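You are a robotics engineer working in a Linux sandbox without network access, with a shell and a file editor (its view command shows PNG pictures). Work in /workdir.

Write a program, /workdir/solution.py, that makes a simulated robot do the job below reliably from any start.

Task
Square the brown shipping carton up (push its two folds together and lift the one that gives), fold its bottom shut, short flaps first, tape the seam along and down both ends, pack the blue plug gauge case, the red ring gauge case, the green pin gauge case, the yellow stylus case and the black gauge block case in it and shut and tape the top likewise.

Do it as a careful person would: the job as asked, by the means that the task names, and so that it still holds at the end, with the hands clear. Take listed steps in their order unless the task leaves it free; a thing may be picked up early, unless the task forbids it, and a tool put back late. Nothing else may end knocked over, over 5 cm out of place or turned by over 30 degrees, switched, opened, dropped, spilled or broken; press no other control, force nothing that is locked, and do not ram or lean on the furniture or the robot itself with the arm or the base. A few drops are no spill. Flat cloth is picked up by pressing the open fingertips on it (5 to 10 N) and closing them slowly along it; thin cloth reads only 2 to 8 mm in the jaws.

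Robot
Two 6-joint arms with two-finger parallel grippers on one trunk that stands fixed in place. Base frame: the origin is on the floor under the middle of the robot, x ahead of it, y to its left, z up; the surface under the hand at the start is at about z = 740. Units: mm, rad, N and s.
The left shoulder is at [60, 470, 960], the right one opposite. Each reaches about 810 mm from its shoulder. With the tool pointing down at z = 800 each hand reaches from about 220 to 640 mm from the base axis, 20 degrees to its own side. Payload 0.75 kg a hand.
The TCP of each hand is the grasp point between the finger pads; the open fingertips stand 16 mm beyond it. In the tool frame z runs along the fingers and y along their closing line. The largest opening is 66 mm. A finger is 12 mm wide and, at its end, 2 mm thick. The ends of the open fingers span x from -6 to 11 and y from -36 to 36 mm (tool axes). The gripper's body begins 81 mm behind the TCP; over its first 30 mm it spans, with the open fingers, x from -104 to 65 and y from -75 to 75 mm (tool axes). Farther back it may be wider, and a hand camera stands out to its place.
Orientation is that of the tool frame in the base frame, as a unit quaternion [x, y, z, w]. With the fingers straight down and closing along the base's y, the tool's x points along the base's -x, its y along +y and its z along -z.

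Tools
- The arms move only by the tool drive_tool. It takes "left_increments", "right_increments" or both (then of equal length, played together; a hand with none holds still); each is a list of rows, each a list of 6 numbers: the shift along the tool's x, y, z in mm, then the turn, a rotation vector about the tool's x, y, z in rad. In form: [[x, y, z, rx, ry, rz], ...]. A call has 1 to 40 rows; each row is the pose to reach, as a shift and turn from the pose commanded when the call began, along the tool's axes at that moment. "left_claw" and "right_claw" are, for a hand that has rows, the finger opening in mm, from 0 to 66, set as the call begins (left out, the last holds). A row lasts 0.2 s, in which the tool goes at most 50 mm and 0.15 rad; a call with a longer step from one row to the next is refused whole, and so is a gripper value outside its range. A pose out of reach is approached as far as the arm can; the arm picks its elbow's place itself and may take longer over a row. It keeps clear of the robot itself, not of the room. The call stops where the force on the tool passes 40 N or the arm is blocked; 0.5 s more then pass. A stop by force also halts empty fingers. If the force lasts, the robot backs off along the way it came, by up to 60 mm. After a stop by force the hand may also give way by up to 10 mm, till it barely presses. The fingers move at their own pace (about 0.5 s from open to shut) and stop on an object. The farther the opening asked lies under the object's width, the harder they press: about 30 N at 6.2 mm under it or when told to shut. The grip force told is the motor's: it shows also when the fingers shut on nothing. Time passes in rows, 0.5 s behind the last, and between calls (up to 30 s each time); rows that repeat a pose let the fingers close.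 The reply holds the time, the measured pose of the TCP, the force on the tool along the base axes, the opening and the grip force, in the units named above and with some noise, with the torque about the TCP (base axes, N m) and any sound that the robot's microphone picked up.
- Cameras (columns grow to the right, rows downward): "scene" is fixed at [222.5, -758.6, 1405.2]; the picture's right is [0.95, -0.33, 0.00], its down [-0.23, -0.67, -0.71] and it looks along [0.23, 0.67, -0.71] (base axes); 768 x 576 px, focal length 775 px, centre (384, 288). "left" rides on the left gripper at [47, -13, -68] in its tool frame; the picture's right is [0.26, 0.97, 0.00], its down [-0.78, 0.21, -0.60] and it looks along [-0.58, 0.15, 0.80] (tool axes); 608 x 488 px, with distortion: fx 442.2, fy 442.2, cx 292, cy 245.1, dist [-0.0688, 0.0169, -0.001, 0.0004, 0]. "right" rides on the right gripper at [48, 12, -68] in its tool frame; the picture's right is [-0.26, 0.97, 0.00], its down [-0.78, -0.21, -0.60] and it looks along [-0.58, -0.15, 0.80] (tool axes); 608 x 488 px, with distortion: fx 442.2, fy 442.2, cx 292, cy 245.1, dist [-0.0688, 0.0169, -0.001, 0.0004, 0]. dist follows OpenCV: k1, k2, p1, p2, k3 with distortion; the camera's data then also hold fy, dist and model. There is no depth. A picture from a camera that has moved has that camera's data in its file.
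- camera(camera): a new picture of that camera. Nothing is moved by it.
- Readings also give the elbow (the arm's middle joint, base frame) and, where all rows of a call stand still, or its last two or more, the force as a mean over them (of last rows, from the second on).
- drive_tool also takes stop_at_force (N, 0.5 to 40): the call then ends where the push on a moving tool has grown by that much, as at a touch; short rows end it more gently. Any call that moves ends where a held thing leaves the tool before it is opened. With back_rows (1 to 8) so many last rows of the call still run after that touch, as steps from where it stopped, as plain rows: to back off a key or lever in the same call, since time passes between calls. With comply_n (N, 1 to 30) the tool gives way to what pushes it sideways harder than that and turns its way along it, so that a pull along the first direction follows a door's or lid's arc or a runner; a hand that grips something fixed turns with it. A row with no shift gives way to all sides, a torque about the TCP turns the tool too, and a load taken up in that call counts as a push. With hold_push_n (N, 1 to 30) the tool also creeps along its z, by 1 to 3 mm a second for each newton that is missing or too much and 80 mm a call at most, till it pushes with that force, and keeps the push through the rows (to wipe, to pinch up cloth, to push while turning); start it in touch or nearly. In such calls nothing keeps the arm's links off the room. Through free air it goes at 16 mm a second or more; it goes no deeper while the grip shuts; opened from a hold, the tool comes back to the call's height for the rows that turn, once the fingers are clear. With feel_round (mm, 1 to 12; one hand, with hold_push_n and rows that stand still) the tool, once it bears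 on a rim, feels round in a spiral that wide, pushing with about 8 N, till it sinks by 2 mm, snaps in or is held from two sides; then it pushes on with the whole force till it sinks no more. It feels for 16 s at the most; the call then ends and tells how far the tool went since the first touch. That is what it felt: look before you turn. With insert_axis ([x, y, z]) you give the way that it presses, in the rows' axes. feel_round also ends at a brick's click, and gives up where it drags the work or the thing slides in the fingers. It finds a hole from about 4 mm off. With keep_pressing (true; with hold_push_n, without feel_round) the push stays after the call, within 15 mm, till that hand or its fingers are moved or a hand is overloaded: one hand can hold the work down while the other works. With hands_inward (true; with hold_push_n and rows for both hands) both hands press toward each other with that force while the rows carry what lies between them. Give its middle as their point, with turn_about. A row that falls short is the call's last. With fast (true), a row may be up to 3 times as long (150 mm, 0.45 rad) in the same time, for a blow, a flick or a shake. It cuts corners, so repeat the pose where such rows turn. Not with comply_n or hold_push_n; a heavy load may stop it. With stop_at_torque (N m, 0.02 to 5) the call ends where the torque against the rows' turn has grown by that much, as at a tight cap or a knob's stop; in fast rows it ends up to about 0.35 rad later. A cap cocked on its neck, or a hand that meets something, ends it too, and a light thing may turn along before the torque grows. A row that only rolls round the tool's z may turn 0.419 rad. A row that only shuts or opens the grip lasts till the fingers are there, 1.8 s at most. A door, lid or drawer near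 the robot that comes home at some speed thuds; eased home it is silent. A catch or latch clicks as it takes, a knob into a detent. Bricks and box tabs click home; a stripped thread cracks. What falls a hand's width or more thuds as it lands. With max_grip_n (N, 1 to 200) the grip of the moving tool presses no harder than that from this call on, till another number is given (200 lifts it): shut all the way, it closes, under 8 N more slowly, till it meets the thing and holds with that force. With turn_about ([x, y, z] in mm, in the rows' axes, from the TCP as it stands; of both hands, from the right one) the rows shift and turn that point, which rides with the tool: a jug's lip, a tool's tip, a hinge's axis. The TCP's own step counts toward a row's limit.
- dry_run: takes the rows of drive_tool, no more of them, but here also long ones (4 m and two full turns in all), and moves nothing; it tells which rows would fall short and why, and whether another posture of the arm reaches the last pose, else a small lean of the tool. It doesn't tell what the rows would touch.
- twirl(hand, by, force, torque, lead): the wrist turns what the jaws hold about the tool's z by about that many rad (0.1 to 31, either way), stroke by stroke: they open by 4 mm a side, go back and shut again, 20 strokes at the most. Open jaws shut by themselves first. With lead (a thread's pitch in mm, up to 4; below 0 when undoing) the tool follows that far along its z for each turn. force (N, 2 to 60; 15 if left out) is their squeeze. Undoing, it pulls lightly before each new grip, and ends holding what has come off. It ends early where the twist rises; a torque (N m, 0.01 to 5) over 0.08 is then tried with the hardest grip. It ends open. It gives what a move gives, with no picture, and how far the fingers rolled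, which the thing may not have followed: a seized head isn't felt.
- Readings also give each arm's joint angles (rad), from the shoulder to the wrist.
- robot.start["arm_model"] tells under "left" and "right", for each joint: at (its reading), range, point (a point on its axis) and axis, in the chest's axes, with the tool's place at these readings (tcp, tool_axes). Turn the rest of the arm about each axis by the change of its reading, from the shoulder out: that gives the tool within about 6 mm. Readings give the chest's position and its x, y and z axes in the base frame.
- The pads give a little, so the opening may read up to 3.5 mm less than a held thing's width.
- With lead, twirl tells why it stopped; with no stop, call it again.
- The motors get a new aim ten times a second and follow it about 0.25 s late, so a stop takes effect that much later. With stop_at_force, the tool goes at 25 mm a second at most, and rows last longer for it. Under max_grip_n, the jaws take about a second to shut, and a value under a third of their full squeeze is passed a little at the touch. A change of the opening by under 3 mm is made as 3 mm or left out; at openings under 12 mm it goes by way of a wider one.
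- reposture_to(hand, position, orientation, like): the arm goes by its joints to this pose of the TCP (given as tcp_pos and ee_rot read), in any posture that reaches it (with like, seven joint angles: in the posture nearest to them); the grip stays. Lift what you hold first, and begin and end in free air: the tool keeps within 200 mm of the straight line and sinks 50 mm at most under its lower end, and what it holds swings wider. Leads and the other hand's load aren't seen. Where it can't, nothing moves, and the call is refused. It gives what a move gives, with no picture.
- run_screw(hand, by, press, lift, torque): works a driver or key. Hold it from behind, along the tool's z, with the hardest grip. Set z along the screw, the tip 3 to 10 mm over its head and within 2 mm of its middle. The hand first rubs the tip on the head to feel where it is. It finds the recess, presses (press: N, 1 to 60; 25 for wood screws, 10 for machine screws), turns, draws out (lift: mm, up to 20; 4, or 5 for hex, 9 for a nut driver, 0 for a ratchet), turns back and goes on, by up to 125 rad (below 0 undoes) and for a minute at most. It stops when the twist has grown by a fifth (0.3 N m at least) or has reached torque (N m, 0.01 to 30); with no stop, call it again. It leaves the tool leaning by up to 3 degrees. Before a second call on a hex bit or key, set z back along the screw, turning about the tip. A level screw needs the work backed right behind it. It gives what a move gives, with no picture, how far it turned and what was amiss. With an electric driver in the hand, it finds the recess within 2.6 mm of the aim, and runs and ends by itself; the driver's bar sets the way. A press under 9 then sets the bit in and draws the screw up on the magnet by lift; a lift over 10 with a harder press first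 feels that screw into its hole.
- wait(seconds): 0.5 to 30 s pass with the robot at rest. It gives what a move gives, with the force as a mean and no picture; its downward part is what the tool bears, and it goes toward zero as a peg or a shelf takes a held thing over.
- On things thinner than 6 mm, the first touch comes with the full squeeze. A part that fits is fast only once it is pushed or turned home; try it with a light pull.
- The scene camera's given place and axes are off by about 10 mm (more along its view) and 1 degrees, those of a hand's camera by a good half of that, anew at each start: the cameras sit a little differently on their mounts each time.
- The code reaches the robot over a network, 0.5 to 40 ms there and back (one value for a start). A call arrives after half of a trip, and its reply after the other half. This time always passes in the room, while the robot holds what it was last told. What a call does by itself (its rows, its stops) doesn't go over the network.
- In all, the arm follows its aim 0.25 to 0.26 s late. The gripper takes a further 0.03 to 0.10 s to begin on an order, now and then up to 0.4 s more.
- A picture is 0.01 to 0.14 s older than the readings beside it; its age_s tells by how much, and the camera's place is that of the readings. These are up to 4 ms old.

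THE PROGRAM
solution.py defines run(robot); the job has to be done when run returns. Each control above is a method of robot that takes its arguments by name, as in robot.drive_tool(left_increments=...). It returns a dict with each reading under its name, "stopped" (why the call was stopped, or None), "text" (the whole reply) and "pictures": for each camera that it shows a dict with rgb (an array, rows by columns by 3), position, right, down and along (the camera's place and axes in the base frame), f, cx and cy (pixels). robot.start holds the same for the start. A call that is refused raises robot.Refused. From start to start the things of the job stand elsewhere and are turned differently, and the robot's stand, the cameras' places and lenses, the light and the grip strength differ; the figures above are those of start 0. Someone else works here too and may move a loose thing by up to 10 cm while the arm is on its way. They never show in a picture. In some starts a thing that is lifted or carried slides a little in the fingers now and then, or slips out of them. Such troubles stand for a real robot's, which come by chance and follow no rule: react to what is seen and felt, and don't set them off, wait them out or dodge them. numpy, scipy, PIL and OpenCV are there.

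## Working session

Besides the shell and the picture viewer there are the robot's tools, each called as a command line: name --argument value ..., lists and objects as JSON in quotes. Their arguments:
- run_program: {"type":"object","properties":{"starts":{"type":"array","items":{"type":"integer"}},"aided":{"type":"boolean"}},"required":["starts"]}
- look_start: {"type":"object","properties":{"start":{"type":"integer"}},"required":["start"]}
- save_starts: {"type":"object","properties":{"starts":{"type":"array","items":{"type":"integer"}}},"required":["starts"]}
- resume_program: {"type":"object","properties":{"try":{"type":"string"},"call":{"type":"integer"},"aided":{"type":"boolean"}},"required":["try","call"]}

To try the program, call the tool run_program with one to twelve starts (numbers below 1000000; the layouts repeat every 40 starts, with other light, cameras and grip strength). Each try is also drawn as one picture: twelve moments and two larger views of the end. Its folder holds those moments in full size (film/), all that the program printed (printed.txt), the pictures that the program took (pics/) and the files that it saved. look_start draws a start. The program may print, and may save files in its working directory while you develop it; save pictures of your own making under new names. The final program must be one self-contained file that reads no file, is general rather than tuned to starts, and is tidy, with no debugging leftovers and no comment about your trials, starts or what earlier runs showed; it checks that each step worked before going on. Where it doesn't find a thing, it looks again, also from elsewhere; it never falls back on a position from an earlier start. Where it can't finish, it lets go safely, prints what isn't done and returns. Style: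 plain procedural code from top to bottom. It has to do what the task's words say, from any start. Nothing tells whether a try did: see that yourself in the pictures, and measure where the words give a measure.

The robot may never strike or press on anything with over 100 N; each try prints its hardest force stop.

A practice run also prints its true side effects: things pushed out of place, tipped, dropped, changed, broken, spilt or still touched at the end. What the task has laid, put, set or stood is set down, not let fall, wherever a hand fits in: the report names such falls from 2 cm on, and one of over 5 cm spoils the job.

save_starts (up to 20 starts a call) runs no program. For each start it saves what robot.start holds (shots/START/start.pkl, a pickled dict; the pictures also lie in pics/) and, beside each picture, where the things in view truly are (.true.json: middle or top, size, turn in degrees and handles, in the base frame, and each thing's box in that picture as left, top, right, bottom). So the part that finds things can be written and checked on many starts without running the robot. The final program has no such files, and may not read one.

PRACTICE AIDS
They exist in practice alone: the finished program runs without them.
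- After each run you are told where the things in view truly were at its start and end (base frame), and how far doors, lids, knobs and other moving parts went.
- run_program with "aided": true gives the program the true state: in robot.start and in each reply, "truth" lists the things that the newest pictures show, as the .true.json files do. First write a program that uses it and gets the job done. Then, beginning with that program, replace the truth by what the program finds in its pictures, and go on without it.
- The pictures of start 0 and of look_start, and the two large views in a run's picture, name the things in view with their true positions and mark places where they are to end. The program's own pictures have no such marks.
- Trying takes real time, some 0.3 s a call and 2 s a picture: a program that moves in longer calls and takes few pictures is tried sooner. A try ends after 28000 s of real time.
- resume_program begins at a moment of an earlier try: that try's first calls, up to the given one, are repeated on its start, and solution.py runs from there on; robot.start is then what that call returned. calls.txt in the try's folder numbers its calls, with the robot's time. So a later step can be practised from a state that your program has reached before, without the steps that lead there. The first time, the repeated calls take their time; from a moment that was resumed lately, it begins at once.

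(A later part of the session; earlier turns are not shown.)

```bash
cd /workdir && cat dev/aid.py; cat y.sh pr.sh last.sh; cat solution.py; cat dev/off.py; cat tmp/det.py; cat tmp/det2.py; cat tmp/lay.py
```

```text
"""aided-experiment helpers on top of mo.py"""
import sys,pickle,copy
sys.path.insert(0,'/workdir/dev')
import mo
from mo import *
from lib import carton_truth, OFF
np.set_printoptions(precision=1, suppress=True, linewidth=200)
LOG=[]; T={}; N=[0]; PAD=[0]
_call=mo.call
def call(name,**k):
    o=_call(name,**k); N[0]+=1
    for t in o.get('truth',[]): T[t['name'].replace('brown shipping ','')]=dict(t,n=N[0])
    LOG.append(dict(o,n=N[0],name=name,state=copy.deepcopy({k:v for k,v in S.items() if k not in('robot','now')})))
    for k in o:
        if 'out of reach' in k or 'sound' in k or 'heard' in k: print('   >>',N[0],k,o[k])
    return o
mo.call=call
def start(robot,run=None,n=None):
    begin(robot)
    for t in robot.start.get('truth',[]): T[t['name'].replace('brown shipping ','')]=dict(t,n=n or 0)
    for h in HANDS: S[h]['offset']=OFF[h].copy() if run else np.zeros(6)
    if not run:
        for h in HANDS: restart(h)
    if run:
        l=[l for l in pickle.load(open(f'/workdir/runs/{run}/log.pkl','rb')) if l['n']==n][0]; N[0]=n
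        if 'state' in l:
            for k,v in l['state'].items(): S[k]=dict(S[k],**v) if k in HANDS else v
        if 'state' not in l or l.get('stopped'):
            for h in HANDS: restart(h)
def angles():
    out=[]
    for k,t in sorted(T.items()):
        if t['n']==N[0] and 'now' in t and abs(t['now'])>3 and 'back wall' not in k and not('right wall' in k and T.get('carton left wall',{}).get('n')==N[0]): out.append(''.join(w[0] for w in k.split()[1:]).upper()+f"={t['now']:.0f}")
    try:
        C,R,th=ct(); out.append(f"M{(C+80*R[:,2]).round().astype(int)} r{np.degrees(rotvec(R@near_axes(R).T)).round().astype(int)}")
    except Exception as e: pass
    return ' '.join(out)
def near_axes(R): return np.where(np.abs(R)>=np.abs(R).max(0),np.sign(R),0)
def ct(): return carton_truth(S['now']['truth'])
def show(tag='',hs=HANDS):
    s=f'#{N[0]} {tag}'
    for h in hs:
        (p,R),(g,G)=pose(h),goal(h); t=S[h]['tip']
        s+=f" {h[0]}{(p+R@t).round().astype(int)} e{(p+R@t-g-G@t).round().astype(int)} F{np.array(S['now'][h+'_ft_force']).round().astype(int)}"
    print(s,(S['now']['stopped'] or '')[11:70],'|',angles())
def mv(tag='',**k):
    r=move(**k); show(tag,[h for h in HANDS if k.get(h)]); return r
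def pic(*cs):
    for c in cs: call('camera',camera=c)
def save(): pickle.dump(LOG,open('log.pkl','wb')); print(' '*PAD[0])
def at(tip,R,push=(0,0,0),pt=(2,0,16)): return np.asarray(tip,float)-R@pt,R,np.asarray(push,float)
def lean(toward,deg,x): return frame(-Z*np.cos(rad(deg))-unit(toward)*np.sin(rad(deg)),x)
def look(h,eye,to,up=Z):
    Mp=np.array([47.4,12.5*SIDE[h],-67.7]); a=unit([-0.577,-0.153*SIDE[h],0.803]); d=unit([-0.776,-0.205*SIDE[h],-0.597])
    R=frame(unit(np.array(to,float)-eye),up)@frame(a,d).T
    return np.array(eye,float)-R@Mp,R
def cframe():
    """middle, u (leftwards), w (away), carton axes"""
    C,R,th=ct(); u=-R[:,0].copy(); u[2]=0; u=unit(u)
    if u[1]<0: u=-u
    return C+80*R[:,2],u,np.cross(u,Z),R
def boxes(carton=True):
    th=S['things']
    th['table']=(np.array([500,0,640.]),np.eye(3),np.array([900,1500,100.]))
    th['plate']=(np.array([0,0,783.]),np.eye(3),np.array([195,700,50.]))
    for k,n,top in (('tray','grey outgoing tray',778),('gun','red tape gun',798)):
        if n in T and T[n]['centre'][2]<780:
            t=T[n]; th[k]=(np.r_[t['centre'][:2],740],rot(Z,rad(t['yaw'])),np.r_[np.array(t['size'][:2])/2,top-740])
    th['card']=(np.array([720,-170,873.]),rot(Y,rad(37)),np.array([5,220,170.]))
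    if carton:
        C,R,_=ct(); th['carton']=(C+80*R[:,2],R,np.array([120,132,85.]))
def go(tag,h,pose_,**k):
    r=travel(h,*pose_,**k); show(tag,[h]); return r
ROLLER=np.array([-12.,-33,258])
def gun_in_hand():
    t=T['red tape gun']; p,R=pose('right')
    if t['n']!=N[0]: return 'gun unseen'
    c,h=R.T@(np.array(t['centre'])-p),R.T@(np.array(t['handles'][0])-p)
    return f"gun c{c.round()} h{h.round()} w{S['now']['right_gripper_width']}"
def roller(c,s,lam,push=(0,0,0)):
    l=rad(lam); z=-Z*np.cos(l)-s*np.sin(l)
    return at(c,frame(z,np.cross(s,Z)),push,ROLLER)
PIVOT=np.array([0,0,11.5])
def gun(c,s,lam,push=(0,0,0)):
    beta,length,side=S.get('gun',(28,247,0))
    l=rad(lam); push=np.asarray(push,float); n=np.cross(s,Z)
    a=-Z*np.cos(l)-s*np.sin(l); f=s*np.cos(l)-Z*np.sin(l)
    arm=length*a+33*f+side*n; k=np.cross(a,f)
    m=(np.cross(arm,-push)+np.cross(112*a-12*f,-4*Z))@k/1000
    rock=rad(S.get('slop',3)*np.tanh(m/0.2)+S.get('give',2.7)*m)
    R=rot(k,-rock)@frame(a*np.cos(rad(beta))-n*np.sin(rad(beta)),n)
    S['right']['tip']=PIVOT+R.T@arm; S['right']['load']=(4,PIVOT+R.T@(112*a-12*f))
    return np.asarray(c,float)-arm-R@PIVOT,R,push
def gun_truth():
    t=T['red tape gun']
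    p,R=pose('right'); c,h=np.array(t['centre']),np.array(t['handles'][0])
    d=c-h; y=R[:,1]-(R[:,1]@d)*d/(d@d); d=unit(d); y=unit(y); ang=np.arctan2(17,89)
    a=d*np.cos(ang)-y*np.sin(ang); gy=d*np.sin(ang)+y*np.cos(ang)
    r=c+141*a-52*gy; P=p+R@PIVOT; n=np.cross(gy,a); al=R.T@a
    return r,np.degrees(np.arcsin(-al[1])),(np.degrees(np.arctan2(al[0],al[2])),(r-P)@a,(r-P)@n)
def true_roller():
    if T['red tape gun']['n']!=N[0]: return 'gun unseen'
    r,rock,g=gun_truth()
    return f"roller{r.round()} rock {rock:.1f} {np.round(g)} w{S['now']['right_gripper_width']}"
def want():
    p,R=goal('right'); return (p+R@S['right']['tip']).round()
def step(*way,**k):
    move(right=list(way),**dict(dict(speed=6,turn=0.05),**k)); print(f'#{N[0]} want',want(),'F',np.round(S['now']['right_ft_force']),true_roller(),'|',angles()[-32:])
#!/bin/bash
# usage: y.sh [run n] <<E body E
( echo "import sys; sys.path.insert(0,'/workdir/dev')
from aid import *
def run(robot):
    start(robot${1:+,'$1',$2})
    try: main()
    finally: save()"; cat ) > /workdir/solution.py
#!/bin/bash
cat ${1:-$(/workdir/last.sh)}/printed.txt | sed 's/gun\[[^|]*//; s/ *$//' | cut -c1-${2:-230}
#!/bin/bash
ls -d /workdir/runs/*_start* | sort | tail -1
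import sys; sys.path.insert(0,'/workdir/dev')
from aid import *
def run(robot):
    start(robot)
    try: main()
    finally: save()
VIEWS={'left':[[0.35, 0.69, 0.98, 0.8, 1.66, 0.04], [1.1, 0.25, 1.19, -0.12, 2.04, 0.49], [1.44, 0.6, 0.72, -0.91, 1.5, -2.25], [1.33, -0.04, 1.96, -1.12, 0.54, -1.79], [1.17, -0.68, 2.44, -0.67, 1.08, -1.02], [0.17, 0.15, 1.26, 0.65, 2.0, 0.51], [0.15, 0.2, 1.23, 0.78, 1.63, 1.15], [0.31, 0.08, 1.61, 0.51, 1.16, 2.48], [-0.45, -0.98, 2.71, 1.25, 1.34, 1.1]],'right':[[0.4, 0.09, 1.61, 0.08, 1.06, -2.13], [0.79, -0.21, 1.59, -0.27, 1.96, -0.93], [1.53, 0.69, 1.09, -1.16, 1.61, -1.51], [1.3, -0.43, 2.8, -2.13, 0.66, -0.73], [0.94, -0.94, 2.33, -0.4, 1.19, 2.71], [0.35, -0.01, 1.38, 0.59, 1.97, 0.4], [0.71, 0.58, 0.98, 0.09, 1.72, 2.26], [-0.3, -0.32, 1.77, 0.38, 1.8, 0.53], [-0.79, -0.08, 1.55, 0.67, 1.77, 1.46], [-0.82, 0.1, 1.58, 0.51, 1.96, -0.17], [-1.23, -0.39, 2.79, 0.98, 1.58, 0.4]]}
def main():
    S['things']['table']=(np.array([500,0,700.]),np.eye(3),np.array([900,1500,140.]))
    S['things']['card']=(np.array([608,-170,884.]),rot(Y,rad(37)),np.array([5,600,180.]))
    for h in HANDS: travel(h,*fk(h,VIEWS[h][-1]),speed=40,turn=0.14)
    for h in HANDS:
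        for q in VIEWS[h]:
            travel(h,*fk(h,q),speed=40,turn=0.14,hold=1); pic(h)
"""offline access to logged pictures"""
import sys,pickle; sys.path.insert(0,'/workdir/dev')
import mo,see
from see import *
np.set_printoptions(precision=2,suppress=True,linewidth=200)
class Rb: start={}
def load(run,errors=None):
    L=pickle.load(open(f'/workdir/runs/{run}/log.pkl','rb')); V=[]; T={}
    begin(Rb)
    if errors is not None:
        for h,e in zip(HANDS,errors): trust(h,e)
    for l in L:
        S['now'].update(l)
        for t in l.get('truth',[]): T[t['name'].replace('brown shipping ','')]=t
        for c in l.get('pictures',{}):
            if c!='scene':
                see.call=lambda *a,**k:l
                v=snap(c); v.update(n=l['n'],truth=dict(T),now=l.get('truth'),width=S['now'][c+'_gripper_width']); V.append(v)
    return V,T
def masks(V):
    for h in HANDS:
        S[h]['clear']=cv2.erode(np.uint8(np.sort([v['rgb'].max(axis=2) for v in V if v['hand']==h],axis=0)[-2]>90)*255,np.ones((7,7)))
import sys,time,glob; sys.path.insert(0,'/workdir/dev')
from off import *
from lib import carton_truth
np.set_printoptions(precision=1,suppress=True,linewidth=200)
def white(V):
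    for h in HANDS:
        px=np.vstack([v['rgb'][::8,::8].reshape(-1,3) for v in V if v['hand']==h]).astype(float)
        px=px[px.max(axis=1)<250]; px=px[px[:,2]>np.percentile(px[:,2],75)]
        w=np.median(px/px[:,1:2],axis=0); S[h]['white']=np.float32(w)
def wrap(a,p): return (a+p/2)%p-p/2
if __name__=='__main__':
  for run in sys.argv[1:]:
    E,P=pickle.load(open(f'/workdir/tmp/cal_{run}.pkl','rb')); V,T=load(run,E); masks(V); white(V); t0=time.time()
    C,Rc,_=carton_truth(list({**t,'name':t['name']} for t in T.values())); u=-Rc[:,0]; w=Rc[:,1]
    G=lambda z:grid((100,-900),(800,500),3.,z)
    out=run[4:]+' '
    wh=overview(V,'white',G(740.)); edge=100+3*np.argmax(wh[:,100:400].mean(axis=1)>0.35); out+=f'edge {edge} '
    g,s=search(overview(V,'brown',G(750.)),G(0.),flat_shape,rad(np.arange(-60,61,5))); x,q=fit(V,'brown',flat_shape,g,np.array([20,20,.2]))
    d=np.r_[x[:2],0]-(C-80*u); out+=f'flat s{s:.2f} q{q:.2f} {d@w:.1f} {d@u:.1f} {np.degrees(x[2]-np.arctan2(w[1],w[0])):.1f} |'
    t=T['red tape gun']; o=t['centre']+rot(Z,rad(t['yaw']))@[35,9,0]
    g,s=search(overview(V,'red',G(790.)),G(0.),gun_shape,rad(np.arange(-180,180,6))); x,q=fit(V,'red',gun_shape,g,np.array([20,20,.2]))
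    out+=f"gun s{s:.2f} q{q:.2f} {x[:2]-o[:2]} {np.degrees(x[2])-t['yaw']:.1f} |"
    t=T['grey outgoing tray']; g,s=search(overview(V,'grey',G(752.))*(G(0.)[...,0]>edge),G(0.),tray_shape,rad(np.arange(-90,90,3))); out+=f"tray s{s:.2f} {g[:2]-t['centre'][:2]} {wrap(np.degrees(g[2])-t['yaw']-90,180):.0f}\n      "
    for c in CASES:
        t=[t for k,t in T.items() if k.startswith(c) and 'case' in k][0]; Gc=grid(g-260,g+260,2.,744.+CASES[c][2])
        gg,s=search(overview(V,c,Gc)*(Gc[...,0]>edge),Gc,case_shape(c),rad(np.arange(-90,90,6))); x,q=fit(V,c,case_shape(c),gg,np.array([10,10,.2]))
        out+=f"{c} s{s:.2f} q{q:.2f} {x[:2]-t['centre'][:2]} {wrap(np.degrees(x[2])-t['yaw']-(90 if c!='black' else 0),90 if c=='red' else 180):.0f} |"
    print(out,'t%.0f'%(time.time()-t0),flush=True)
import sys; sys.path.insert(0,'/workdir/tmp')
from det import *
ims=[]
for run in sys.argv[2:]:
    E,P=pickle.load(open(f'/workdir/tmp/cal_{run}.pkl','rb')); V,T=load(run,E); masks(V); white(V); t0=time.time()
    C,Rc,_=carton_truth(list({**t,'name':t['name']} for t in T.values())); u=-Rc[:,0]; w=Rc[:,1]
    out=run[4:]+' '
    wh=overview(V,'white',grid((100,-800),(800,450),3.,740.)); S['edge']=edge=100+3*np.argmax(wh.mean(axis=1)>0.15); out+=f'edge {edge} '
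    lo,hi=(100,-900),(800,500); A=[];B=[]
    f=lambda:f"s{S['dbg'][0]:.2f} q{S['dbg'][1]:.2f}"
    xf=find(V,'brown',flat_shape,750.,lo,hi); out+='flat '+f()
    t=T['red tape gun']; o=t['centre']+rot(Z,rad(t['yaw']))@[35,9,0]
    x=find(V,'red',gun_shape,790.,lo,hi,range(-180,180,6)); out+=' gun '+f(); A.append(o[:2]); B.append(x[:2]); gy=np.degrees(x[2])-t['yaw']
    g=find(V,'grey',tray_shape,752.,lo,hi); out+=' tray '+f()
    if g is None: g=np.array(T['grey outgoing tray']['centre'])
    ys=[]
    for c in CASES:
        t=[t for k,t in T.items() if k.startswith(c) and 'case' in k][0]
        x=find(V,c,case_shape(c),744.+CASES[c][2],g-260,g+260); out+=f' {c} '+f()
        if x is not None: A.append(t['centre'][:2]); B.append(x[:2]); ys.append(wrap(np.degrees(x[2])-t['yaw']-(90 if c!='black' else 0),90 if c in('red','green') else 180))
    M,_=cv2.estimateAffinePartial2D(np.float32(B),np.float32(A),method=cv2.LMEDS); tr=lambda p:np.asarray(p)@M[:,:2].T+M[:,2]; dy=np.degrees(np.arctan2(M[1,0],M[0,0]))
    d=np.r_[tr(xf[:2]),0]-(C-80*u); out+=f'\n     flat {d@w:.1f} {d@u:.1f} {np.degrees(xf[2]-np.arctan2(w[1],w[0]))+dy:.1f} gunyaw {gy+dy:.1f} res {(tr(B)-A).ravel()} yaws {np.array(ys)+dy}'
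    c,Ax,_=find_card(V); out+=f" card {S['dbg'][0]:.3f} {c[:2]} {np.degrees(np.arctan2(-Ax[0,1],Ax[1,1])):.0f} {T.get('parcel leaflet',{}).get('centre')} {T.get('parcel leaflet',{}).get('yaw')}"
    ims.append(np.uint8(S['dbg'][1][::-1,::-1][:120]*2500))
    print(out,'t%.0f'%(time.time()-t0),flush=True)
cv2.imwrite(sys.argv[1],np.vstack(ims))
import json,glob,sys,pickle
sys.path.insert(0,'dev')
from lib import *
L={}
for s in range(40):
    T={}
    for c in ('scene','left','right'):
        for t in json.load(open(f'shots/{s}/pics/000_{c}.true.json'))['things']: T[t['name']]=t
    C,R,th=carton_truth(list(T.values())); u=-R[:,0]; w=R[:,1]
    tr=T.get('grey outgoing tray'); FL=C+118*u; FR=C-278*u
    st=pickle.load(open(f'shots/{s}/start.pkl','rb'))
    yaw=np.degrees(np.arctan2(w[1],w[0]))
    g=''
    if tr:
        a=rad(tr['yaw']); A=rot(Z,a); P=np.array([[x,y,0] for x in np.linspace(-95,95,39) for y in np.linspace(-135,135,55)])@A.T+tr['centre']
        U=(P-FL)@u; W=(P-FL)@w
        g=f"tray {np.array(tr['centre'][:2])} {tr['yaw']:.0f} gap {U[abs(W)<45].min() if (abs(W)<45).any() else -1:.0f} all {U[abs(W)<135].min():.0f}"
    a=rad(27); RL=frame(-Z*np.cos(a)-u*np.sin(a),u)
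    print(s,C[:2].round(),f'{yaw:.0f} FL',FL[:2].round(),f"rl {reach('left',FL+[0,0,12],RL):.0f} FR",FR[:2].round(),f"rr {reach('right',FR+[0,0,12],frame(-Z,X)):.0f}",g,np.array(st['chest position']).round())
```

```bash
cd /workdir && for r in 015 020 021 026; do echo "=========== $r"; ls -d runs/${r}_*; sed -n '/^def main/,/^def run/p' runs/${r}_start38/solution.py; done
```

```text
=========== 015
runs/015_start38
def main(b):
    b.path(left=[([400,150,950],frame(-Z,Y))],right=[([400,-400,950],frame(-Z,-Y))])
    b.pic('right','scene')
    C,R,th=b.ct(); C[2]=743.5; u=-R[:,0]; u[2]=0; u=unit(u)
    def RL(a): a=rad(a); return frame(-Z*np.cos(a)-u*np.sin(a),u)
    def RR(a): a=rad(a); return frame(-Z*np.cos(a)-u*np.sin(a),-u)
    L=lambda p,a=27:(p-RL(a)@[-5,0,13],RL(a))
    Rt=lambda p,a=0:(p-RR(a)@[-8,0,6],RR(a))
    FL=C+118*u; FR=C-278*u+Z*6
    b.path(left=[L(FL+u*10+Z*40)],right=[Rt(FR-u*10+Z*70)])
    b.path(left=[L(FL+u*10-Z*7)],right=[Rt(FR-u*10-Z*7)],v=12)
    b.path(left=[L(FL-u*18-Z*6)],right=[Rt(FR+u*20-Z*2)],v=8,hold=2)
    def pose(t):
        s=130*(1-np.cos(rad(min(t,90)))); d=-u*np.cos(rad(t))+Z*np.sin(rad(t))
        k=np.interp(t,[0,12,35],[20,20,8])
        return L(FL-u*(s+k-2)-Z*5), Rt(C-u*(115+s)+d*(163-k),np.interp(t,[20,100],[0,25]))
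    t0=2
    for t in (8,14,25,45,70,90,100):
        P=[pose(x) for x in np.linspace(t0,t,4)[1:]]; t0=t
        b.path(left=[p[0] for p in P],right=[p[1] for p in P],v=6 if t<30 else 12,tag=str(t))
        if t in(14,45,100): b.pic('scene')
    b.pic('left','right','scene')
=========== 020
runs/020_start38
def main(b):
    b.resume('015_start38',11)
    u=Y; C=np.array([410,-100,743.5])
    def RL(a): a=rad(a); return frame(-Z*np.cos(a)-u*np.sin(a),u)
    def RR(a): a=rad(a); return frame(-Z*np.cos(a)-u*np.sin(a),-u)
    L=lambda p,a=27:(p-RL(a)@[-5,0,13],RL(a))
    Rt=lambda p,a=0:(p-RR(a)@[-8,0,6],RR(a))
    FL=C+118*u
    def pose(t,k=None):
        s=np.interp(t,[45,60],[38,90]); d=-u*np.cos(rad(t))+Z*np.sin(rad(t))
        k=np.interp(t,[45,70,85,100,120],[8,12,22,22,10]) if k is None else k
        return L(FL-u*(s+6)-Z*np.interp(t,[45,60],[5,-2])-X*10,np.interp(t,[50,70],[27,45])), Rt(C-u*(115+s)+d*(163-k),np.interp(t,[20,80],[0,27]))
    t0=45
    for t in (60,70,80,86):
        P=[pose(x) for x in np.linspace(t0,t,4)[1:]]; t0=t
        b.path(left=[p[0] for p in P],right=[p[1] for p in P],v=10,tag=str(t))
    b.pic('scene')
    b.by('left',[0,20,0],v=5); b.by('left',[0,20,40],v=10); b.by('left',[0,120,80])
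    for t in (100,120,135,148,135,120,105,90,80):
        P=[pose(x)[1] for x in np.linspace(t0,t,4)[1:]]; t0=t
        b.path(right=P,v=12,tag=str(t))
        if t==148: b.pic('scene')
    b.by('right',[0,-20,40])
    b.pic('left','right','scene'); print(b.angles())
=========== 021
runs/021_start38
def main(b):
    b.resume('020_start38',33)
    b.pic('scene')
    C,R,th=b.ct(); C[2]=743.5; u=-R[:,0]; u[2]=0; u=unit(u); w=np.cross(u,Z)
    RR=frame(-Z,-u)
    def top(t,k): 
        d=-u*np.cos(rad(t))+Z*np.sin(rad(t))
        return (C-u*(115-18)+Z*3.5+d*(160-k)-RR@[2,0,16],RR)
    t0=np.degrees(th)
    b.path(right=[top(t0,-25)]); b.path(right=[top(t0,16)],v=8,hold=1)
    for t in (100,120,135,145,135,110,90):
        P=[top(x,np.interp(x,[100,130],[16,4])) for x in np.linspace(t0,t,4)[1:]]; t0=t
        b.path(right=P,v=12,tag=str(t),hold=1)
    b.by('right',[0,0,60])
    b.pic('scene')
    C,R,th=b.ct(); u=-R[:,0]; u[2]=0; u=unit(u); w=np.cross(u,Z); M=C+Z*80
    G=M+Z*35
    def hand(h,out,ang=0,at=G):
        s=-SIDE[h]; a=rad(20)
        R=frame(-s*u*np.cos(a)+w*np.sin(a),-w); p=s*u*(118.5+out)-R@[8,0,16]
        T=rot(u,rad(ang))
        return at+T@p,T@R
    for h in HANDS:
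        for ang in (0,45,90): print(h,ik(h,*hand(h,0,ang)))
    b.path(left=[hand('left',50,0,G+Z*100)],right=[hand('right',50,0,G+Z*100)],left_claw=50,right_claw=50)
    b.path(left=[hand('left',15)],right=[hand('right',15)])
    b.path(left=[hand('left',-12)],right=[hand('right',-12)],v=6,hold=1)
    b.pic('scene')
    W=[(0,60),(30,95),(60,95),(90,60),(90,35)]
    for a,z in W:
        at=M+Z*(35+z)+w*35*np.sin(rad(a))
        b.path(left=[hand('left',-12,a,at)],right=[hand('right',-12,a,at)],v=12,w=0.08)
    b.pic('scene')
    at=M+Z*(131-83.5-3)+w*35
    b.path(left=[hand('left',-12,90,at)],right=[hand('right',-12,90,at)],v=6,hold=1)
    b.path(left=[hand('left',25,90,at)],right=[hand('right',25,90,at)],v=10,hold=1)
    b.pic('scene')
=========== 026
runs/026_start38
def main():
    mv(right=[(goal('right')[0]+[0,-60,60],goal('right')[1])])
    pic('scene')
    M,u,w,_=cframe()
    def pinch(M,ang,bend,back=0):
        T=rot(u,rad(ang)); B=rot(u,rad(ang+bend))
        z=B@w
        return M+T@(-50.5*w+81.7*Z)-z*(35+back),frame(z,-u)
    def low(ang): return 740+130.5*np.sin(rad(ang))+83.5*np.cos(rad(ang))
    for a in (0,45,90):
        p,R=pinch(M,a,20*(1-a/90)); print(ik('right',p,R),ik('right',p,R@rot(Z,np.pi)))
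    mv(right=[(pinch(M,0,20,90)[0]+Z*60,pinch(M,0,20)[1])],by_joints=True,right_claw=60)
    mv(right=[pinch(M,0,20,90),pinch(M,0,20)],speed=15)
    pic('scene')
    mv(right=[pinch(M,0,20)],right_claw=0,hold=4); print(S['now']['right_gripper_width'])
    for a in (15,30,50,70,90):
        m=M+u*150*a/90-w*10*a/90; m[2]=low(a)
        mv(str(a),right=[pinch(m,a,20*(1-a/90))],speed=10,turn=0.07)
    pic('scene')
    mv(right=[goal('right')],right_claw=30,hold=3)
    mv(right=[pinch(m,90,0,100)])
    pic('scene')
```

```bash
cd /workdir && for r in 030 031 032 037 038 040 042 043 044 055; do echo "=========== $r"; sed -n '/start(robot/p;/^def main/,$p' runs/${r}_start38/solution.py; done
```

```text
=========== 030
    start(robot,'028_start38',61)
def main():
    pic('scene')
    M,u,w,_=cframe(); boxes()
    mv(right=[goal('right')],right_claw=66,left=[goal('left')],left_claw=66,hold=2)
    H=M+Z*47
    def tip(h,a,r=48,out=0):
        o=u if h=='left' else -u
        d=Z*np.cos(rad(a))-o*np.sin(rad(a)); n=o*np.cos(rad(a))+Z*np.sin(rad(a))
        t=np.interp(a,[0,90,160],[25,20,12])
        R=frame(-Z-o*np.tan(rad(t))+w*np.tan(rad(20)),-w)
        return at(H+o*116.7+d*r+n*(3+out)+w*20,R,pt=(6,-34*np.sign(R[:,1]@o),16))
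    def both(*a,**k): return {h:[tip(h,*a,**k)] for h in HANDS}
    print([ik(h,*tip(h,a)[:2]) for h in HANDS for a in (0,160)])
    for h in HANDS: go('',h,tip(h,0,48,25))
    for a in (0,25,50,75,100,120,140,152,164):
        if not mv(str(a),**both(a),speed=10): break
    pic('scene')
    for a in (140,110,80): mv(**both(a),speed=10)
    mv(**both(20,110))
    pic('scene')
=========== 031
    start(robot,'030_start38',79)
def main():
    pic('scene')
    M,u,w,_=cframe(); boxes()
    H=M+Z*47
    def tip(h,a,r=48,out=0):
        o=u if h=='left' else -u
        d=Z*np.cos(rad(a))-o*np.sin(rad(a)); n=o*np.cos(rad(a))+Z*np.sin(rad(a))
        t=np.interp(a,[0,90,160,175],[25,20,12,3])
        R=frame(-Z-o*np.tan(rad(t))+w*np.tan(rad(20)),-w)
        return at(H+o*116.7+d*r+n*(3+out)+w*20,R,pt=(6,-34*np.sign(R[:,1]@o),16))
    def both(*a,**k): return {h:[tip(h,b,**k) for b in a] for h in HANDS}
    mv(**both(60))
    for top,wait in ((164,0),(164,20),(178,0),(178,20)):
        mv(f'{top} {wait}',**both(90,115,140,152,top),speed=10)
        if wait: call('wait',seconds=wait); show()
        mv(**both(140,110,80,60),speed=10)
    call('wait',seconds=25); show()
    mv(**both(20,r=110))
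    pic('scene')
=========== 032
    start(robot,'031_start38',94)
def main():
    pic('scene')
    M,u,w,_=cframe(); boxes()
    mv(right=[goal('right')],right_claw=0,left=[goal('left')],left_claw=0,hold=2)
    H=M+Z*50.5
    def tip(h,a,r=60,out=0):
        o=-w if h=='left' else w
        d=Z*np.cos(rad(a))-o*np.sin(rad(a)); n=o*np.cos(rad(a))+Z*np.sin(rad(a))
        R=lean(u-0.5*w,45,-u) if h=='left' else lean(-u,30,u)
        return at(H+o*81.7+d*r+n*(3+out)+u*(5 if h=='left' else -5),R)
    def both(*a,**k): return {h:[tip(h,b,**k) for b in a] for h in HANDS}
    for h in HANDS: go('',h,tip(h,0,60,35))
    for a in (0,20,45,70,85,95,102):
        if not mv(str(a),**both(a),speed=10): break
    pic('scene')
    for n in (0,1,2,6):
        if n: mv(**both(70,85,102),speed=10)
        for i in range(n): call('wait',seconds=30)
        show()
        mv(f'after {n}',**both(70,40),speed=10)
    mv(**both(20,r=110,out=20))
    pic('scene')
=========== 037
    start(robot,'032_start38',124)
def main():
    pic('scene')
    M,u,w,_=cframe(); boxes()
    S['things']['carton']=(M-Z*10,_,np.array([120,120,85.]))
    RL=lean(u,50,-u); top=M+Z*54
    go('','left',at(top+Z*70,RL),left_claw=66)
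    mv(left=[at(top+Z*40,RL),at(top,RL,-12*Z,(8,0,16))],speed=8,hold=2)
    RL=lean(Y,55,-Y)
    mv(left=[at(top-Y*85,RL,-12*Z-7*Y,(8,0,16))],speed=8,hold=2)
    p,R=goal('left'); mv(left=[(p+Z*70,R)],speed=10)
    pic('scene')
    M,u,w,_=cframe(); top=M+Z*54; S['things']['carton']=(M-Z*10,_,np.array([120,120,85.]))
    D=frame(-Z*np.cos(rad(10))+X*np.sin(rad(10)),-X)
    go('','right',([333,-488,850],D),right_claw=66)
    mv(right=[([333,-487,779],D)],speed=15)
    mv(right=[goal('right')],right_claw=0,hold=4)
    S['right']['load']=(2,np.zeros(3))
    mv(right=[([345,-488,838],D),([375,-488,898],D),([405,-488,958],D)],speed=8)
    S['right']['load']=(4,np.array([0,0,150.]))
    mv(right=[([405,-488,1060],D)],speed=15,turn=0.05)
    s=-u
    mv(right=[gun(top+Z*60+s*220,s,10)],speed=15,turn=0.05)
    pic('scene'); print(true_roller())
    RL=lean(u,45,-u)
    go('','left',at(top+u*75+Z*70,RL),left_claw=66)
    mv(left=[at(top+u*75+Z*40,RL),at(top+u*75,RL,-12*Z,(8,0,16))],speed=8,hold=2)
    pic('scene')
    M,u,w,_=cframe(); s=-u; top=M+Z*52.3; E=top+s*118.5
    def step(*way,**k):
        mv(right=list(way),**dict(dict(speed=6,turn=0.05),**k)); print('     want',want(),true_roller())
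    def want():
        p,R=goal('right'); return (p+R@S['right']['tip']).round()
    step(gun(top+Z*50+s*130,s,25),gun(top+Z*40+s*20,s,25),speed=15)
    step(gun(top+Z*12+s*20,s,25),gun(top+Z*12+s*20,s,25,-5*Z),hold=2)
    step(gun(E+Z*12-s*30,s,52,-5*Z+2*s))
    for a in (0,45,90):
        n=Z*np.cos(rad(a))+s*np.sin(rad(a)); t=s*np.cos(rad(a))-Z*np.sin(rad(a))
        step(gun(E+n*12+s*4,s,58,-3*n+2*t),speed=4)
    for d,f in ((10,2),(20,3),(30,4),(40,5),(50,5)):
        step(gun(E+s*12-Z*d,s,58,-f*s-2*Z))
    pic('scene')
    for lam in (45,35,28):
        step(gun(E+s*12-Z*50,s,lam,-4*s),speed=15)
    step(gun(E+s*60-Z*50,s,25))
    step(gun(E+s*150+Z*20,s,10),speed=15)
    pic('scene')
=========== 038
    start(robot,'037_start38',135)
def main():
    pic('scene'); print(true_roller())
    M,u,w,_=cframe(); top=M+Z*54; s=-u
    S['gun']=(44,247,0); step(gun(top+Z*60+s*260,s,0),speed=15,hold=3)
    S['gun']=(28,247,0); step(gun(top+Z*60+s*260,s,0),speed=15)
    S['gun']=gun_truth()[2]; step(gun(top+Z*60+s*260,s,0),speed=15)
    RL=lean(u,45,-u)
    go('','left',at(top+u*75+Z*70,RL),left_claw=66)
    mv(left=[at(top+u*75+Z*40,RL),at(top+u*75,RL,-12*Z,(8,0,16))],speed=8,hold=2)
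    pic('scene')
    M,u,w,_=cframe(); s=-u; top=M+Z*52.3; E=top+s*118.5; print(E)
    step(gun(top+Z*50+s*130,s,25),gun(top+Z*40+s*20,s,25),speed=15)
    step(gun(top+Z*12+s*20,s,25),gun(top+Z*12+s*20,s,25,-5*Z),hold=2)
    step(gun(E+Z*12-s*30,s,52,-5*Z+2*s))
    for a in (0,45,90):
        n=Z*np.cos(rad(a))+s*np.sin(rad(a)); t=s*np.cos(rad(a))-Z*np.sin(rad(a))
        step(gun(E+n*12+s*4,s,58,-3*n+2*t),speed=4)
    for d,f in ((10,2),(20,3),(30,4),(40,5),(50,5)):
        step(gun(E+s*12-Z*d,s,58,-f*s-2*Z))
    pic('scene')
    for lam in (45,35,28):
        step(gun(E+s*12-Z*50,s,lam,-4*s),speed=15)
    step(gun(E+s*60-Z*50,s,25))
    step(gun(E+s*100+Z*120,s,0),gun(E+s*60+Z*120+w*130,s,0),speed=15)
    pic('scene')
=========== 040
    start(robot,'038_start38',148)
def main():
    pic('scene'); S['slop']=7; S['give']=0.5
    M,u,w,_=cframe(); s=-u; top=M+Z*52.3; E=top+s*118.5
    for d,f in ((14,0),(14,2),(14,4),(14,6),(25,6),(35,6),(35,8),(45,8),(55,8)):
        step(gun(E+s*13-Z*d,s,60,-f*s-1*Z))
    pic('scene')
    for lam in (45,35,28):
        step(gun(E+s*12-Z*50,s,lam,-4*s),speed=15)
    step(gun(E+s*60-Z*50,s,25))
    step(gun(E+s*100,s,50),gun(E+s*130+w*70-Z*50,s,70),speed=15)
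    pic('scene')
=========== 042
    start(robot,'041_start38',169)
def main():
    pic('scene'); S['slop']=6.5; S['give']=0.8
    M,u,w,_=cframe(); s=-u; top=M+Z*52.3
    M,u,w,_=cframe(); s=-u; top=M+Z*52.3; E=top+s*118.5; B=top-s*118.5
    o=unit(u-w); RL=lean(o,58,o); RL=rot(RL[:,2],rad(25))@RL; print(RL[:,0]); P=top+u*70-w*60
    mv(left=[at(P+Z*70,goal('left')[1])],left_claw=0); boxes(); S['things']['carton']=(M-Z*40,_,np.array([120,92,85.])); go('','left',at(P+Z*30,RL))
    mv(left=[at(P,RL),at(P,RL,-16*Z)],speed=6,hold=2)
    step(gun(E+s*100+Z*40,s,40),gun(top+Z*40,s,30),gun(B-s*35+Z*35,s,25),gun(B-s*35-Z*10,s,12),gun(B-s*30-Z*45,s,7),speed=15)
    pic('scene')
    print(B)
    step(gun(B-s*13-Z*45,s,6,-1*-s))
    for f in (2,4,6):
        step(gun(B-s*13-Z*45,s,6,f*s),hold=1)
    pic('scene')
    step(gun(B-s*13-Z*25,s,6,6*s+2*Z))
    step(gun(B-s*13-Z*5,s,8,6*s+2*Z))
    step(gun(B-s*12+Z*6,s,12,3*s+2*Z))
    step(gun(B-s*5+Z*13,s,15,2*s+1*Z))
    step(gun(B+s*5+Z*12,s,18,2*s-3*Z))
    step(gun(B+s*25+Z*12,s,25,2*s-6*Z))
    step(gun(top+Z*12,s,40,2*s-6*Z),speed=10)
    pic('scene')
    step(gun(E+Z*12-s*15,s,58,-6*Z+2*s),speed=10)
    for a in (0,45,90):
        n=Z*np.cos(rad(a))+s*np.sin(rad(a)); t=s*np.cos(rad(a))-Z*np.sin(rad(a))
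        step(gun(E+n*13,s,60,-4*n+2*t),speed=4)
    for d,f in ((12,5),(25,6),(50,6)):
        step(gun(E+s*13-Z*d,s,60,-f*s-1*Z))
    for lam in (45,33):
        step(gun(E+s*13-Z*50,s,lam,-4*s),speed=15)
    step(gun(E+s*60-Z*50,s,30))
    step(gun(E+s*100,s,50),gun(E+s*130+w*70-Z*50,s,70),speed=15)
    p,R=goal('left'); mv(left=[(p+Z*40,R)],speed=10,left_claw=66)
    go('','left',look('left',B+u*170+Z*130-w*40,B,Z))
    pic('scene','left')
=========== 043
    start(robot,'042_start38',176)
def main():
    pic('scene'); S['slop']=6.5; S['give']=0.8
    M,u,w,_=cframe(); s=-u; top=M+Z*52.3
    M,u,w,_=cframe(); s=-u; top=M+Z*52.3; E=top+s*118.5; B=top-s*118.5
    print(B)
    step(gun(B-s*13-Z*40,s,14,1*s))
    for f in (2,4,6):
        step(gun(B-s*13-Z*40,s,14,f*s),hold=1)
    pic('scene')
    step(gun(B-s*13-Z*25,s,15,6*s+2*Z))
    step(gun(B-s*13-Z*5,s,18,6*s+2*Z))
    step(gun(B-s*12+Z*6,s,20,3*s+2*Z))
    step(gun(B-s*5+Z*13,s,22,2*s+1*Z))
    step(gun(B+s*5+Z*12,s,25,2*s-3*Z))
    step(gun(B+s*25+Z*12,s,30,2*s-6*Z))
    step(gun(top+Z*12,s,40,2*s-6*Z),speed=10)
    pic('scene')
    step(gun(E+Z*12-s*15,s,58,-6*Z+2*s),speed=10)
    for a in (0,45,90):
        n=Z*np.cos(rad(a))+s*np.sin(rad(a)); t=s*np.cos(rad(a))-Z*np.sin(rad(a))
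        step(gun(E+n*13,s,60,-4*n+2*t),speed=4)
    for d,f in ((12,5),(25,6),(50,6)):
        step(gun(E+s*13-Z*d,s,60,-f*s-1*Z))
    for lam in (45,33):
        step(gun(E+s*13-Z*50,s,lam,-4*s),speed=15)
    step(gun(E+s*60-Z*50,s,30))
    step(gun(E+s*100,s,50),gun(E+s*130+w*70-Z*50,s,70),speed=15)
    p,R=goal('left'); mv(left=[(p+Z*40,R)],speed=10,left_claw=66)
    go('','left',look('left',B+u*170+Z*130-w*40,B,Z))
    pic('scene','left')
=========== 044
    start(robot,'043_start38',205)
def main():
    pic('scene')
    M,u,w,_=cframe(); boxes(); S['things']['carton']=(M-Z*40,_,np.array([120,92,85.]))
    s=-Y; Nn=np.array([590,-520,740.])
    step(gun(Nn+Z*150-X*60,s,30),gun(Nn+Z*60-X*30,s,7),speed=15)
    print(pose('right')[1].round(2).tolist())
    P0=pose('right')[0]+pose('right')[1]@PIVOT; print(P0)
    S['right']['load']=(2,PIVOT)
    way=[]
    for g in (0,15,30,45,60,75,90):
        a=rad(g); P=np.array([595,-487,740.])-260*(np.sin(a)*X-np.cos(a)*Z)+29*(np.cos(a)*X+np.sin(a)*Z)*min(1,g/15)
        t=rad(25-15*g/90); R=frame(-Z*np.cos(t)+X*np.sin(t),-X)
        if g==0: step((P-R@PIVOT+Z*25-X*10,R)); continue
        step((P-R@PIVOT,R),speed=10)
    S['right'].update(load=None,tip=np.array([2.,0,16]))
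    mv(right=[goal('right')],right_claw=50,hold=3)
    p,R=goal('right'); mv(right=[(p+Z*100,R)])
    print(T['red tape gun']['centre'],T['red tape gun']['yaw'])
    pic('scene')
    M,u,w,_=cframe(); A=M-Z*12
    def tool(h,pitch,roll):
        o=u if h=='left' else -u
        return rot(np.cross(o,Z),rad(pitch))@rot(u,rad(roll))@frame(-o,Z)
    def both(A,pitch,roll,f,gap=0):
        return {h:at(A+o*(118.5+gap),tool(h,pitch,roll),-o*f,(3,0,16)) for h,o in(('left',u),('right',-u))}
    for sg in (1,-1):
        print(sg,[[round(margin(h,*both(A+Z*90,0,sg*r,0)[h][:2]),2) for r in(0,45,90,135,180)] for h in HANDS])
=========== 055
    start(robot,'045_start38',220)
def main():
    pic('scene'); boxes()
    def two(*ws,**k):
        move(**{h:[w_[h] for w_ in ws] for h in HANDS},**dict(dict(speed=15,turn=0.1),**k))
    M,u,w,_=cframe(); S['things']['carton']=(M-Z*40,_,np.array([120,85,92.])[[0,2,1]])
    C=M[:2]
    for (hw,hz),(dw,dz) in (((83.5,91.7),(40,55)),((91.7,83.5),(-8,48))):
        def both(a,lift,f,gap=0,pitch=11):
            G=rot(u,-rad(a)); c=np.r_[C,740+lift+hw*np.sin(rad(a))+hz*np.cos(rad(a))]
            return {h:at(c+G@(dw*w+dz*Z)+o*(119+gap),rot(u,rad(105-a))@lean(o,90-pitch,o),-o*f,(3,0,16)) for h,o in(('left',u),('right',-u))}
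        for h in HANDS: travel(h,*both(0,0,0,20)[h][:2],**{h+'_claw':40})
        two(both(0,0,0,3),both(0,0,8),hold=2)
        two(*[both(a,10,8) for a in (0,15,30,45,60,75,90)],both(90,-1,8))
        two(both(90,0,0,20)); show()
        pic('scene')
        M,u,w,_=cframe(); S['things']['carton']=(np.r_[C,830],frame(Z,u),np.array([120,92,92.]))
    go('','left',at([330,150,980],frame(-Z,-X))[:2])
    R=frame(-Z,u)
    go('','right',at(np.r_[M[:2],960]+u*28,R)[:2],right_claw=0)
    pic('scene','right')
    def rel(tag):
        M,u,w,_=cframe(); p,R=pose('right'); d=p+R@[0,0,16]-M
        print(N[0],tag,'u %.1f w %.1f z %.0f'%(d@u,d@w,d[2]+M[2]),'yaw %.1f'%np.degrees(np.arctan2(R[:,0]@w,R[:,0]@u)),'F',np.round(S['now']['right_ft_force']),angles())
    def to(du,dw,z,**k):
        move(right=[at(np.r_[M[:2],z]+u*du+w*dw,R,pt=(0,0,16))],speed=8,**k); rel(f'{du} {dw} {z} {k}')
    for z in (840,800,760): to(28,0,z)
    pic('scene','right')
    for c in (0,40,66):
        to(28,0,760,right_claw=c); to(28,25,760); to(28,-25,760)
    to(70,-20,760); to(-15,-20,760)
    pic('scene','right')
```

```bash
cd /workdir && python3 tmp/lay.py; cat dev/lib.py | sed -n 1,40p
```

```text
0 [ 390. -152.] 2 FL [387. -34.] rl 526 FR [ 398. -430.] rr 340 tray [365.  80.] -91 gap 17 all 13 [ -0.  -0. 960.]
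1 [510. -50.] 0 FL [510.  68.] rl 548 FR [ 510. -328.] rr 472 tray [530. 210.] -90 gap 47 all 47 [ -0.   0. 960.]
2 [509.  -1.] -16 FL [541. 113.] rl 574 FR [ 434. -268.] rr 425 tray [412. 254.] 91 gap 37 all 11 [  0.  -0. 960.]
3 [ 438. -116.] -3 FL [444.   2.] rl 542 FR [ 424. -393.] rr 372 tray [398. 173.] -5 gap 30 all 30 [  0.   0. 960.]
4 [ 499. -171.] 18 FL [462. -59.] rl 581 FR [ 586. -436.] rr 527 tray [488. 119.] -89 gap 74 all 46 [  0.   0. 960.]
5 [ 453. -106.] -16 FL [485.   7.] rl 586 FR [ 379. -374.] rr 333 tray [480. 160.] -90 gap 48 all 23 [ -0.  -0. 960.]
6 [ 394. -172.] -8 FL [410. -56.] rl 568 FR [ 354. -448.] rr 295 tray [412. 112.] -105 gap 63 all 56 [  0.   0. 960.]
7 [ 500. -200.] 10 FL [478. -84.] rl 615 FR [ 550. -473.] rr 490 tray [525.  62.] -85 gap 42 all 34 [  0.  -0. 960.]
8 [340. -30.] 7 FL [326.  87.] rl 389 FR [ 374. -306.] rr 354 tray [349. 260.] -109 gap 64 all 25 [ -0.   0. 960.]
9 [477. -90.] -20 FL [518.  21.] rl 609 FR [ 383. -351.] rr 344 tray [398. 213.] -4 gap -1 all 12 [  0.  -0. 960.]
10 [ 360. -222.] -4 FL [ 369. -105.] rl 579 FR [ 339. -500.] rr 280 tray [331.  49.] -81 gap 54 all 33 [  0.  -0. 960.]
11 [ 384. -158.] 2 FL [380. -40.] rl 526 FR [ 394. -436.] rr 336 tray [379. 116.] -82 gap 56 all 47 [  0.  -0. 960.]
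12 [ 456. -151.] 11 FL [434. -35.] rl 549 FR [ 508. -424.] rr 450 tray [465. 104.] -82 gap 37 all 32 [ -0.  -0. 960.]
13 [ 488. -206.] -30 FL [ 547. -104.] rl 728 FR [ 350. -447.] rr 291 tray [485.  67.] -92 gap 61 all 12 [  0.   0. 960.]
14 [ 465. -141.] 3 FL [458. -24.] rl 564 FR [ 480. -419.] rr 424 tray [476. 116.] -88 gap 43 all 41 [ -0.  -0. 960.]
15 [ 429. -239.] -11 FL [ 451. -123.] rl 649 FR [ 376. -512.] rr 319 tray [371.  74.] -178 gap 57 all 35 [ -0.   0. 960.]
16 [ 496. -158.] -18 FL [534. -46.] rl 662 FR [ 409. -422.] rr 352 tray [483. 105.] -91 gap 44 all 16 [  0.   0. 960.]
17 [ 380. -134.] 6 FL [368. -16.] rl 497 FR [ 408. -410.] rr 353  [ -0.   0. 960.]
18 [ 476. -214.] -12 FL [501. -99.] rl 665 FR [ 418. -486.] rr 359 tray [478.  54.] -96 gap 50 all 41 [ -0.  -0. 960.]
19 [ 416. -144.] 15 FL [386. -30.] rl 512 FR [ 487. -413.] rr 431 tray [419. 155.] -82 gap 79 all 69 [  0.  -0. 960.]
20 [ 453. -209.] -7 FL [467. -91.] rl 630 FR [ 421. -485.] rr 362 tray [419.  51.] -90 gap 43 all 32 [  0.   0. 960.]
21 [ 354. -210.] 8 FL [337. -93.] rl 543 FR [ 391. -486.] rr 332 tray [362.  73.] -77 gap 58 all 55 [  0.  -0. 960.]
22 [ 456. -132.] 18 FL [419. -20.] rl 522 FR [ 544. -395.] rr 490 tray [541. 168.] -4 gap 47 all 11 [  0.   0. 960.]
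23 [ 447. -195.] -3 FL [454. -77.] rl 607 FR [ 432. -473.] rr 372  [  0.   0. 960.]
24 [404. -80.] -7 FL [419.  37.] rl 506 FR [ 368. -356.] rr 329 tray [370. 169.] -88 gap 32 all 17 [ -0.   0. 960.]
25 [ 345. -146.] -7 FL [360. -29.] rl 515 FR [ 311. -422.] rr 255 tray [380. 110.] -90 gap 39 all 29 [ -0.  -0. 960.]
26 [ 339. -165.] 14 FL [310. -51.] rl 490 FR [ 408. -435.] rr 350 tray [385. 119.] -84 gap 61 all 48 [ -0.  -0. 960.]
27 [314.  -8.] -23 FL [359. 100.] rl 441 FR [ 205. -264.] rr 252 tray [330. 260.] -90 gap 52 all 15 [  0.   0. 960.]
28 [ 460. -100.] -0 FL [460.  18.] rl 540 FR [ 460. -378.] rr 410 tray [480. 160.] -90 gap 47 all 47 [  0.   0. 960.]
29 [ 369. -149.] -24 FL [417. -41.] rl 583 FR [ 254. -402.] rr 206 tray [380. 110.] -90 gap 42 all 1 [  0.   0. 960.]
30 [360. -50.] 0 FL [360.  68.] rl 433 FR [ 360. -328.] rr 332 tray [339. 221.] -95 gap 52 all 47 [  0.   0. 960.]
31 [423. -91.] -2 FL [428.  27.] rl 513 FR [ 412. -369.] rr 366 tray [367. 154.] 84 gap 23 all 21 [ -0.  -0. 960.]
32 [ 337. -165.] 4 FL [329. -48.] rl 503 FR [ 354. -443.] rr 295 tray [375. 119.] -94 gap 69 all 57 [ -0.  -0. 960.]
33 [ 442. -114.] 11 FL [419.   1.] rl 511 FR [ 495. -387.] rr 443 tray [395. 165.] -90 gap 61 all 46 [ -0.   0. 960.]
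34 [408.  -5.] -10 FL [429. 111.] rl 471 FR [ 359. -278.] rr 355  [  0.  -0. 960.]
35 [446. -66.] 3 FL [439.  52.] rl 498 FR [ 463. -343.] rr 422 tray [480. 210.] -90 gap 60 all 55 [  0.  -0. 960.]
36 [ 409. -158.] 1 FL [408. -40.] rl 545 FR [ 413. -436.] rr 354 tray [431. 114.] -90 gap 59 all 57 [  0.   0. 960.]
37 [439. -66.] -2 FL [442.  52.] rl 506 FR [ 432. -344.] rr 393 tray [384. 183.] 95 gap 36 all 26 [  0.  -0. 960.]
38 [ 410. -100.] -0 FL [410.  18.] rl 504 FR [ 410. -378.] rr 362 tray [430. 160.] -90 gap 47 all 47 [ -0.   0. 960.]
39 [ 410. -100.] 0 FL [410.  18.] rl 504 FR [ 410. -378.] rr 362 tray [430. 160.] -90 gap 47 all 47 [ -0.   0. 960.]
import sys, pickle, time
sys.path.insert(0,'/workdir/dev')
from kin import *
np.set_printoptions(precision=1, suppress=True, linewidth=200)
HANDS=('left','right')
OFF={'left':np.radians([0.33,0.1,0.1,-0.97,-0.47,0.]),'right':np.radians([0.47,0.0,-0.2,-1.53,0.37,0.42])}
def near(h,p,R,q0):
    c=[q for q in (ik(h,p,R),ik(h,p,R,True)) if q is not None]
    if not c: return None
    return min(c,key=lambda q:np.abs((q-q0+np.pi)%(2*np.pi)-np.pi).sum())
def shift(h,p,R,q0,sg):
    q=near(h,p,R,q0)
    if q is None:
        a,A=fk(h,q0); c,C=fk(h,q0+sg*OFF[h]); return p+c-a,C@A.T@R,q0
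    return (*fk(h,q+sg*OFF[h]),q)
class Bot:
    def __init__(s, robot, cmd=None):
        s.r=robot; s.o=dict(robot.start); s.log=[]; s.T={}; s.n=0
        s.note(robot.start)
        s.cmd={h:s.meas(h) for h in HANDS}; s.raw={h:s.read(h) for h in HANDS}
    def note(s,o):
        s.o.update(o)
        for t in o.get('truth',[]): s.T[t['name'].replace('brown shipping ','')]=dict(t,n=s.n)
        s.log.append(dict(o,n=s.n,cmd=dict(getattr(s,'cmd',{})),raw=dict(getattr(s,'raw',{}))))
    def read(s,h): return np.array(s.o[h+'_tcp_pos'],float), Rot.from_quat(s.o[h+'_ee_rot']).as_matrix()
    def meas(s,h): return shift(h,*s.read(h),s.q(h),1)[:2]
    def q(s,h): return np.delete(np.array(s.o[h+'_joint angles']),2)
    def call(s,name,**k):
        o=getattr(s.r,name)(**k); s.n+=1; s.note(o); return o
    def pic(s,*cs):
        for c in cs: o=s.call('camera',camera=c)
        return o['pictures'][cs[-1]]
    def angles(s):
        out=[]
        for k,t in sorted(s.T.items()):
            if t['n']==s.n and 'now' in t and abs(t['now'])>3 and 'back wall' not in k: out.append(''.join(w[0] for w in k.split()[1:]).upper()+f"={t['now']:.0f}")
        for k in ('carton','red tape gun'):
            t=s.T.get(k)
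            if t and t['n']==s.n: out.append(f"{k[-3:]}{np.array(t['centre']).astype(int)} y{t.get('yaw')} t{t.get('tilt')}")
        return ' '.join(out)
```

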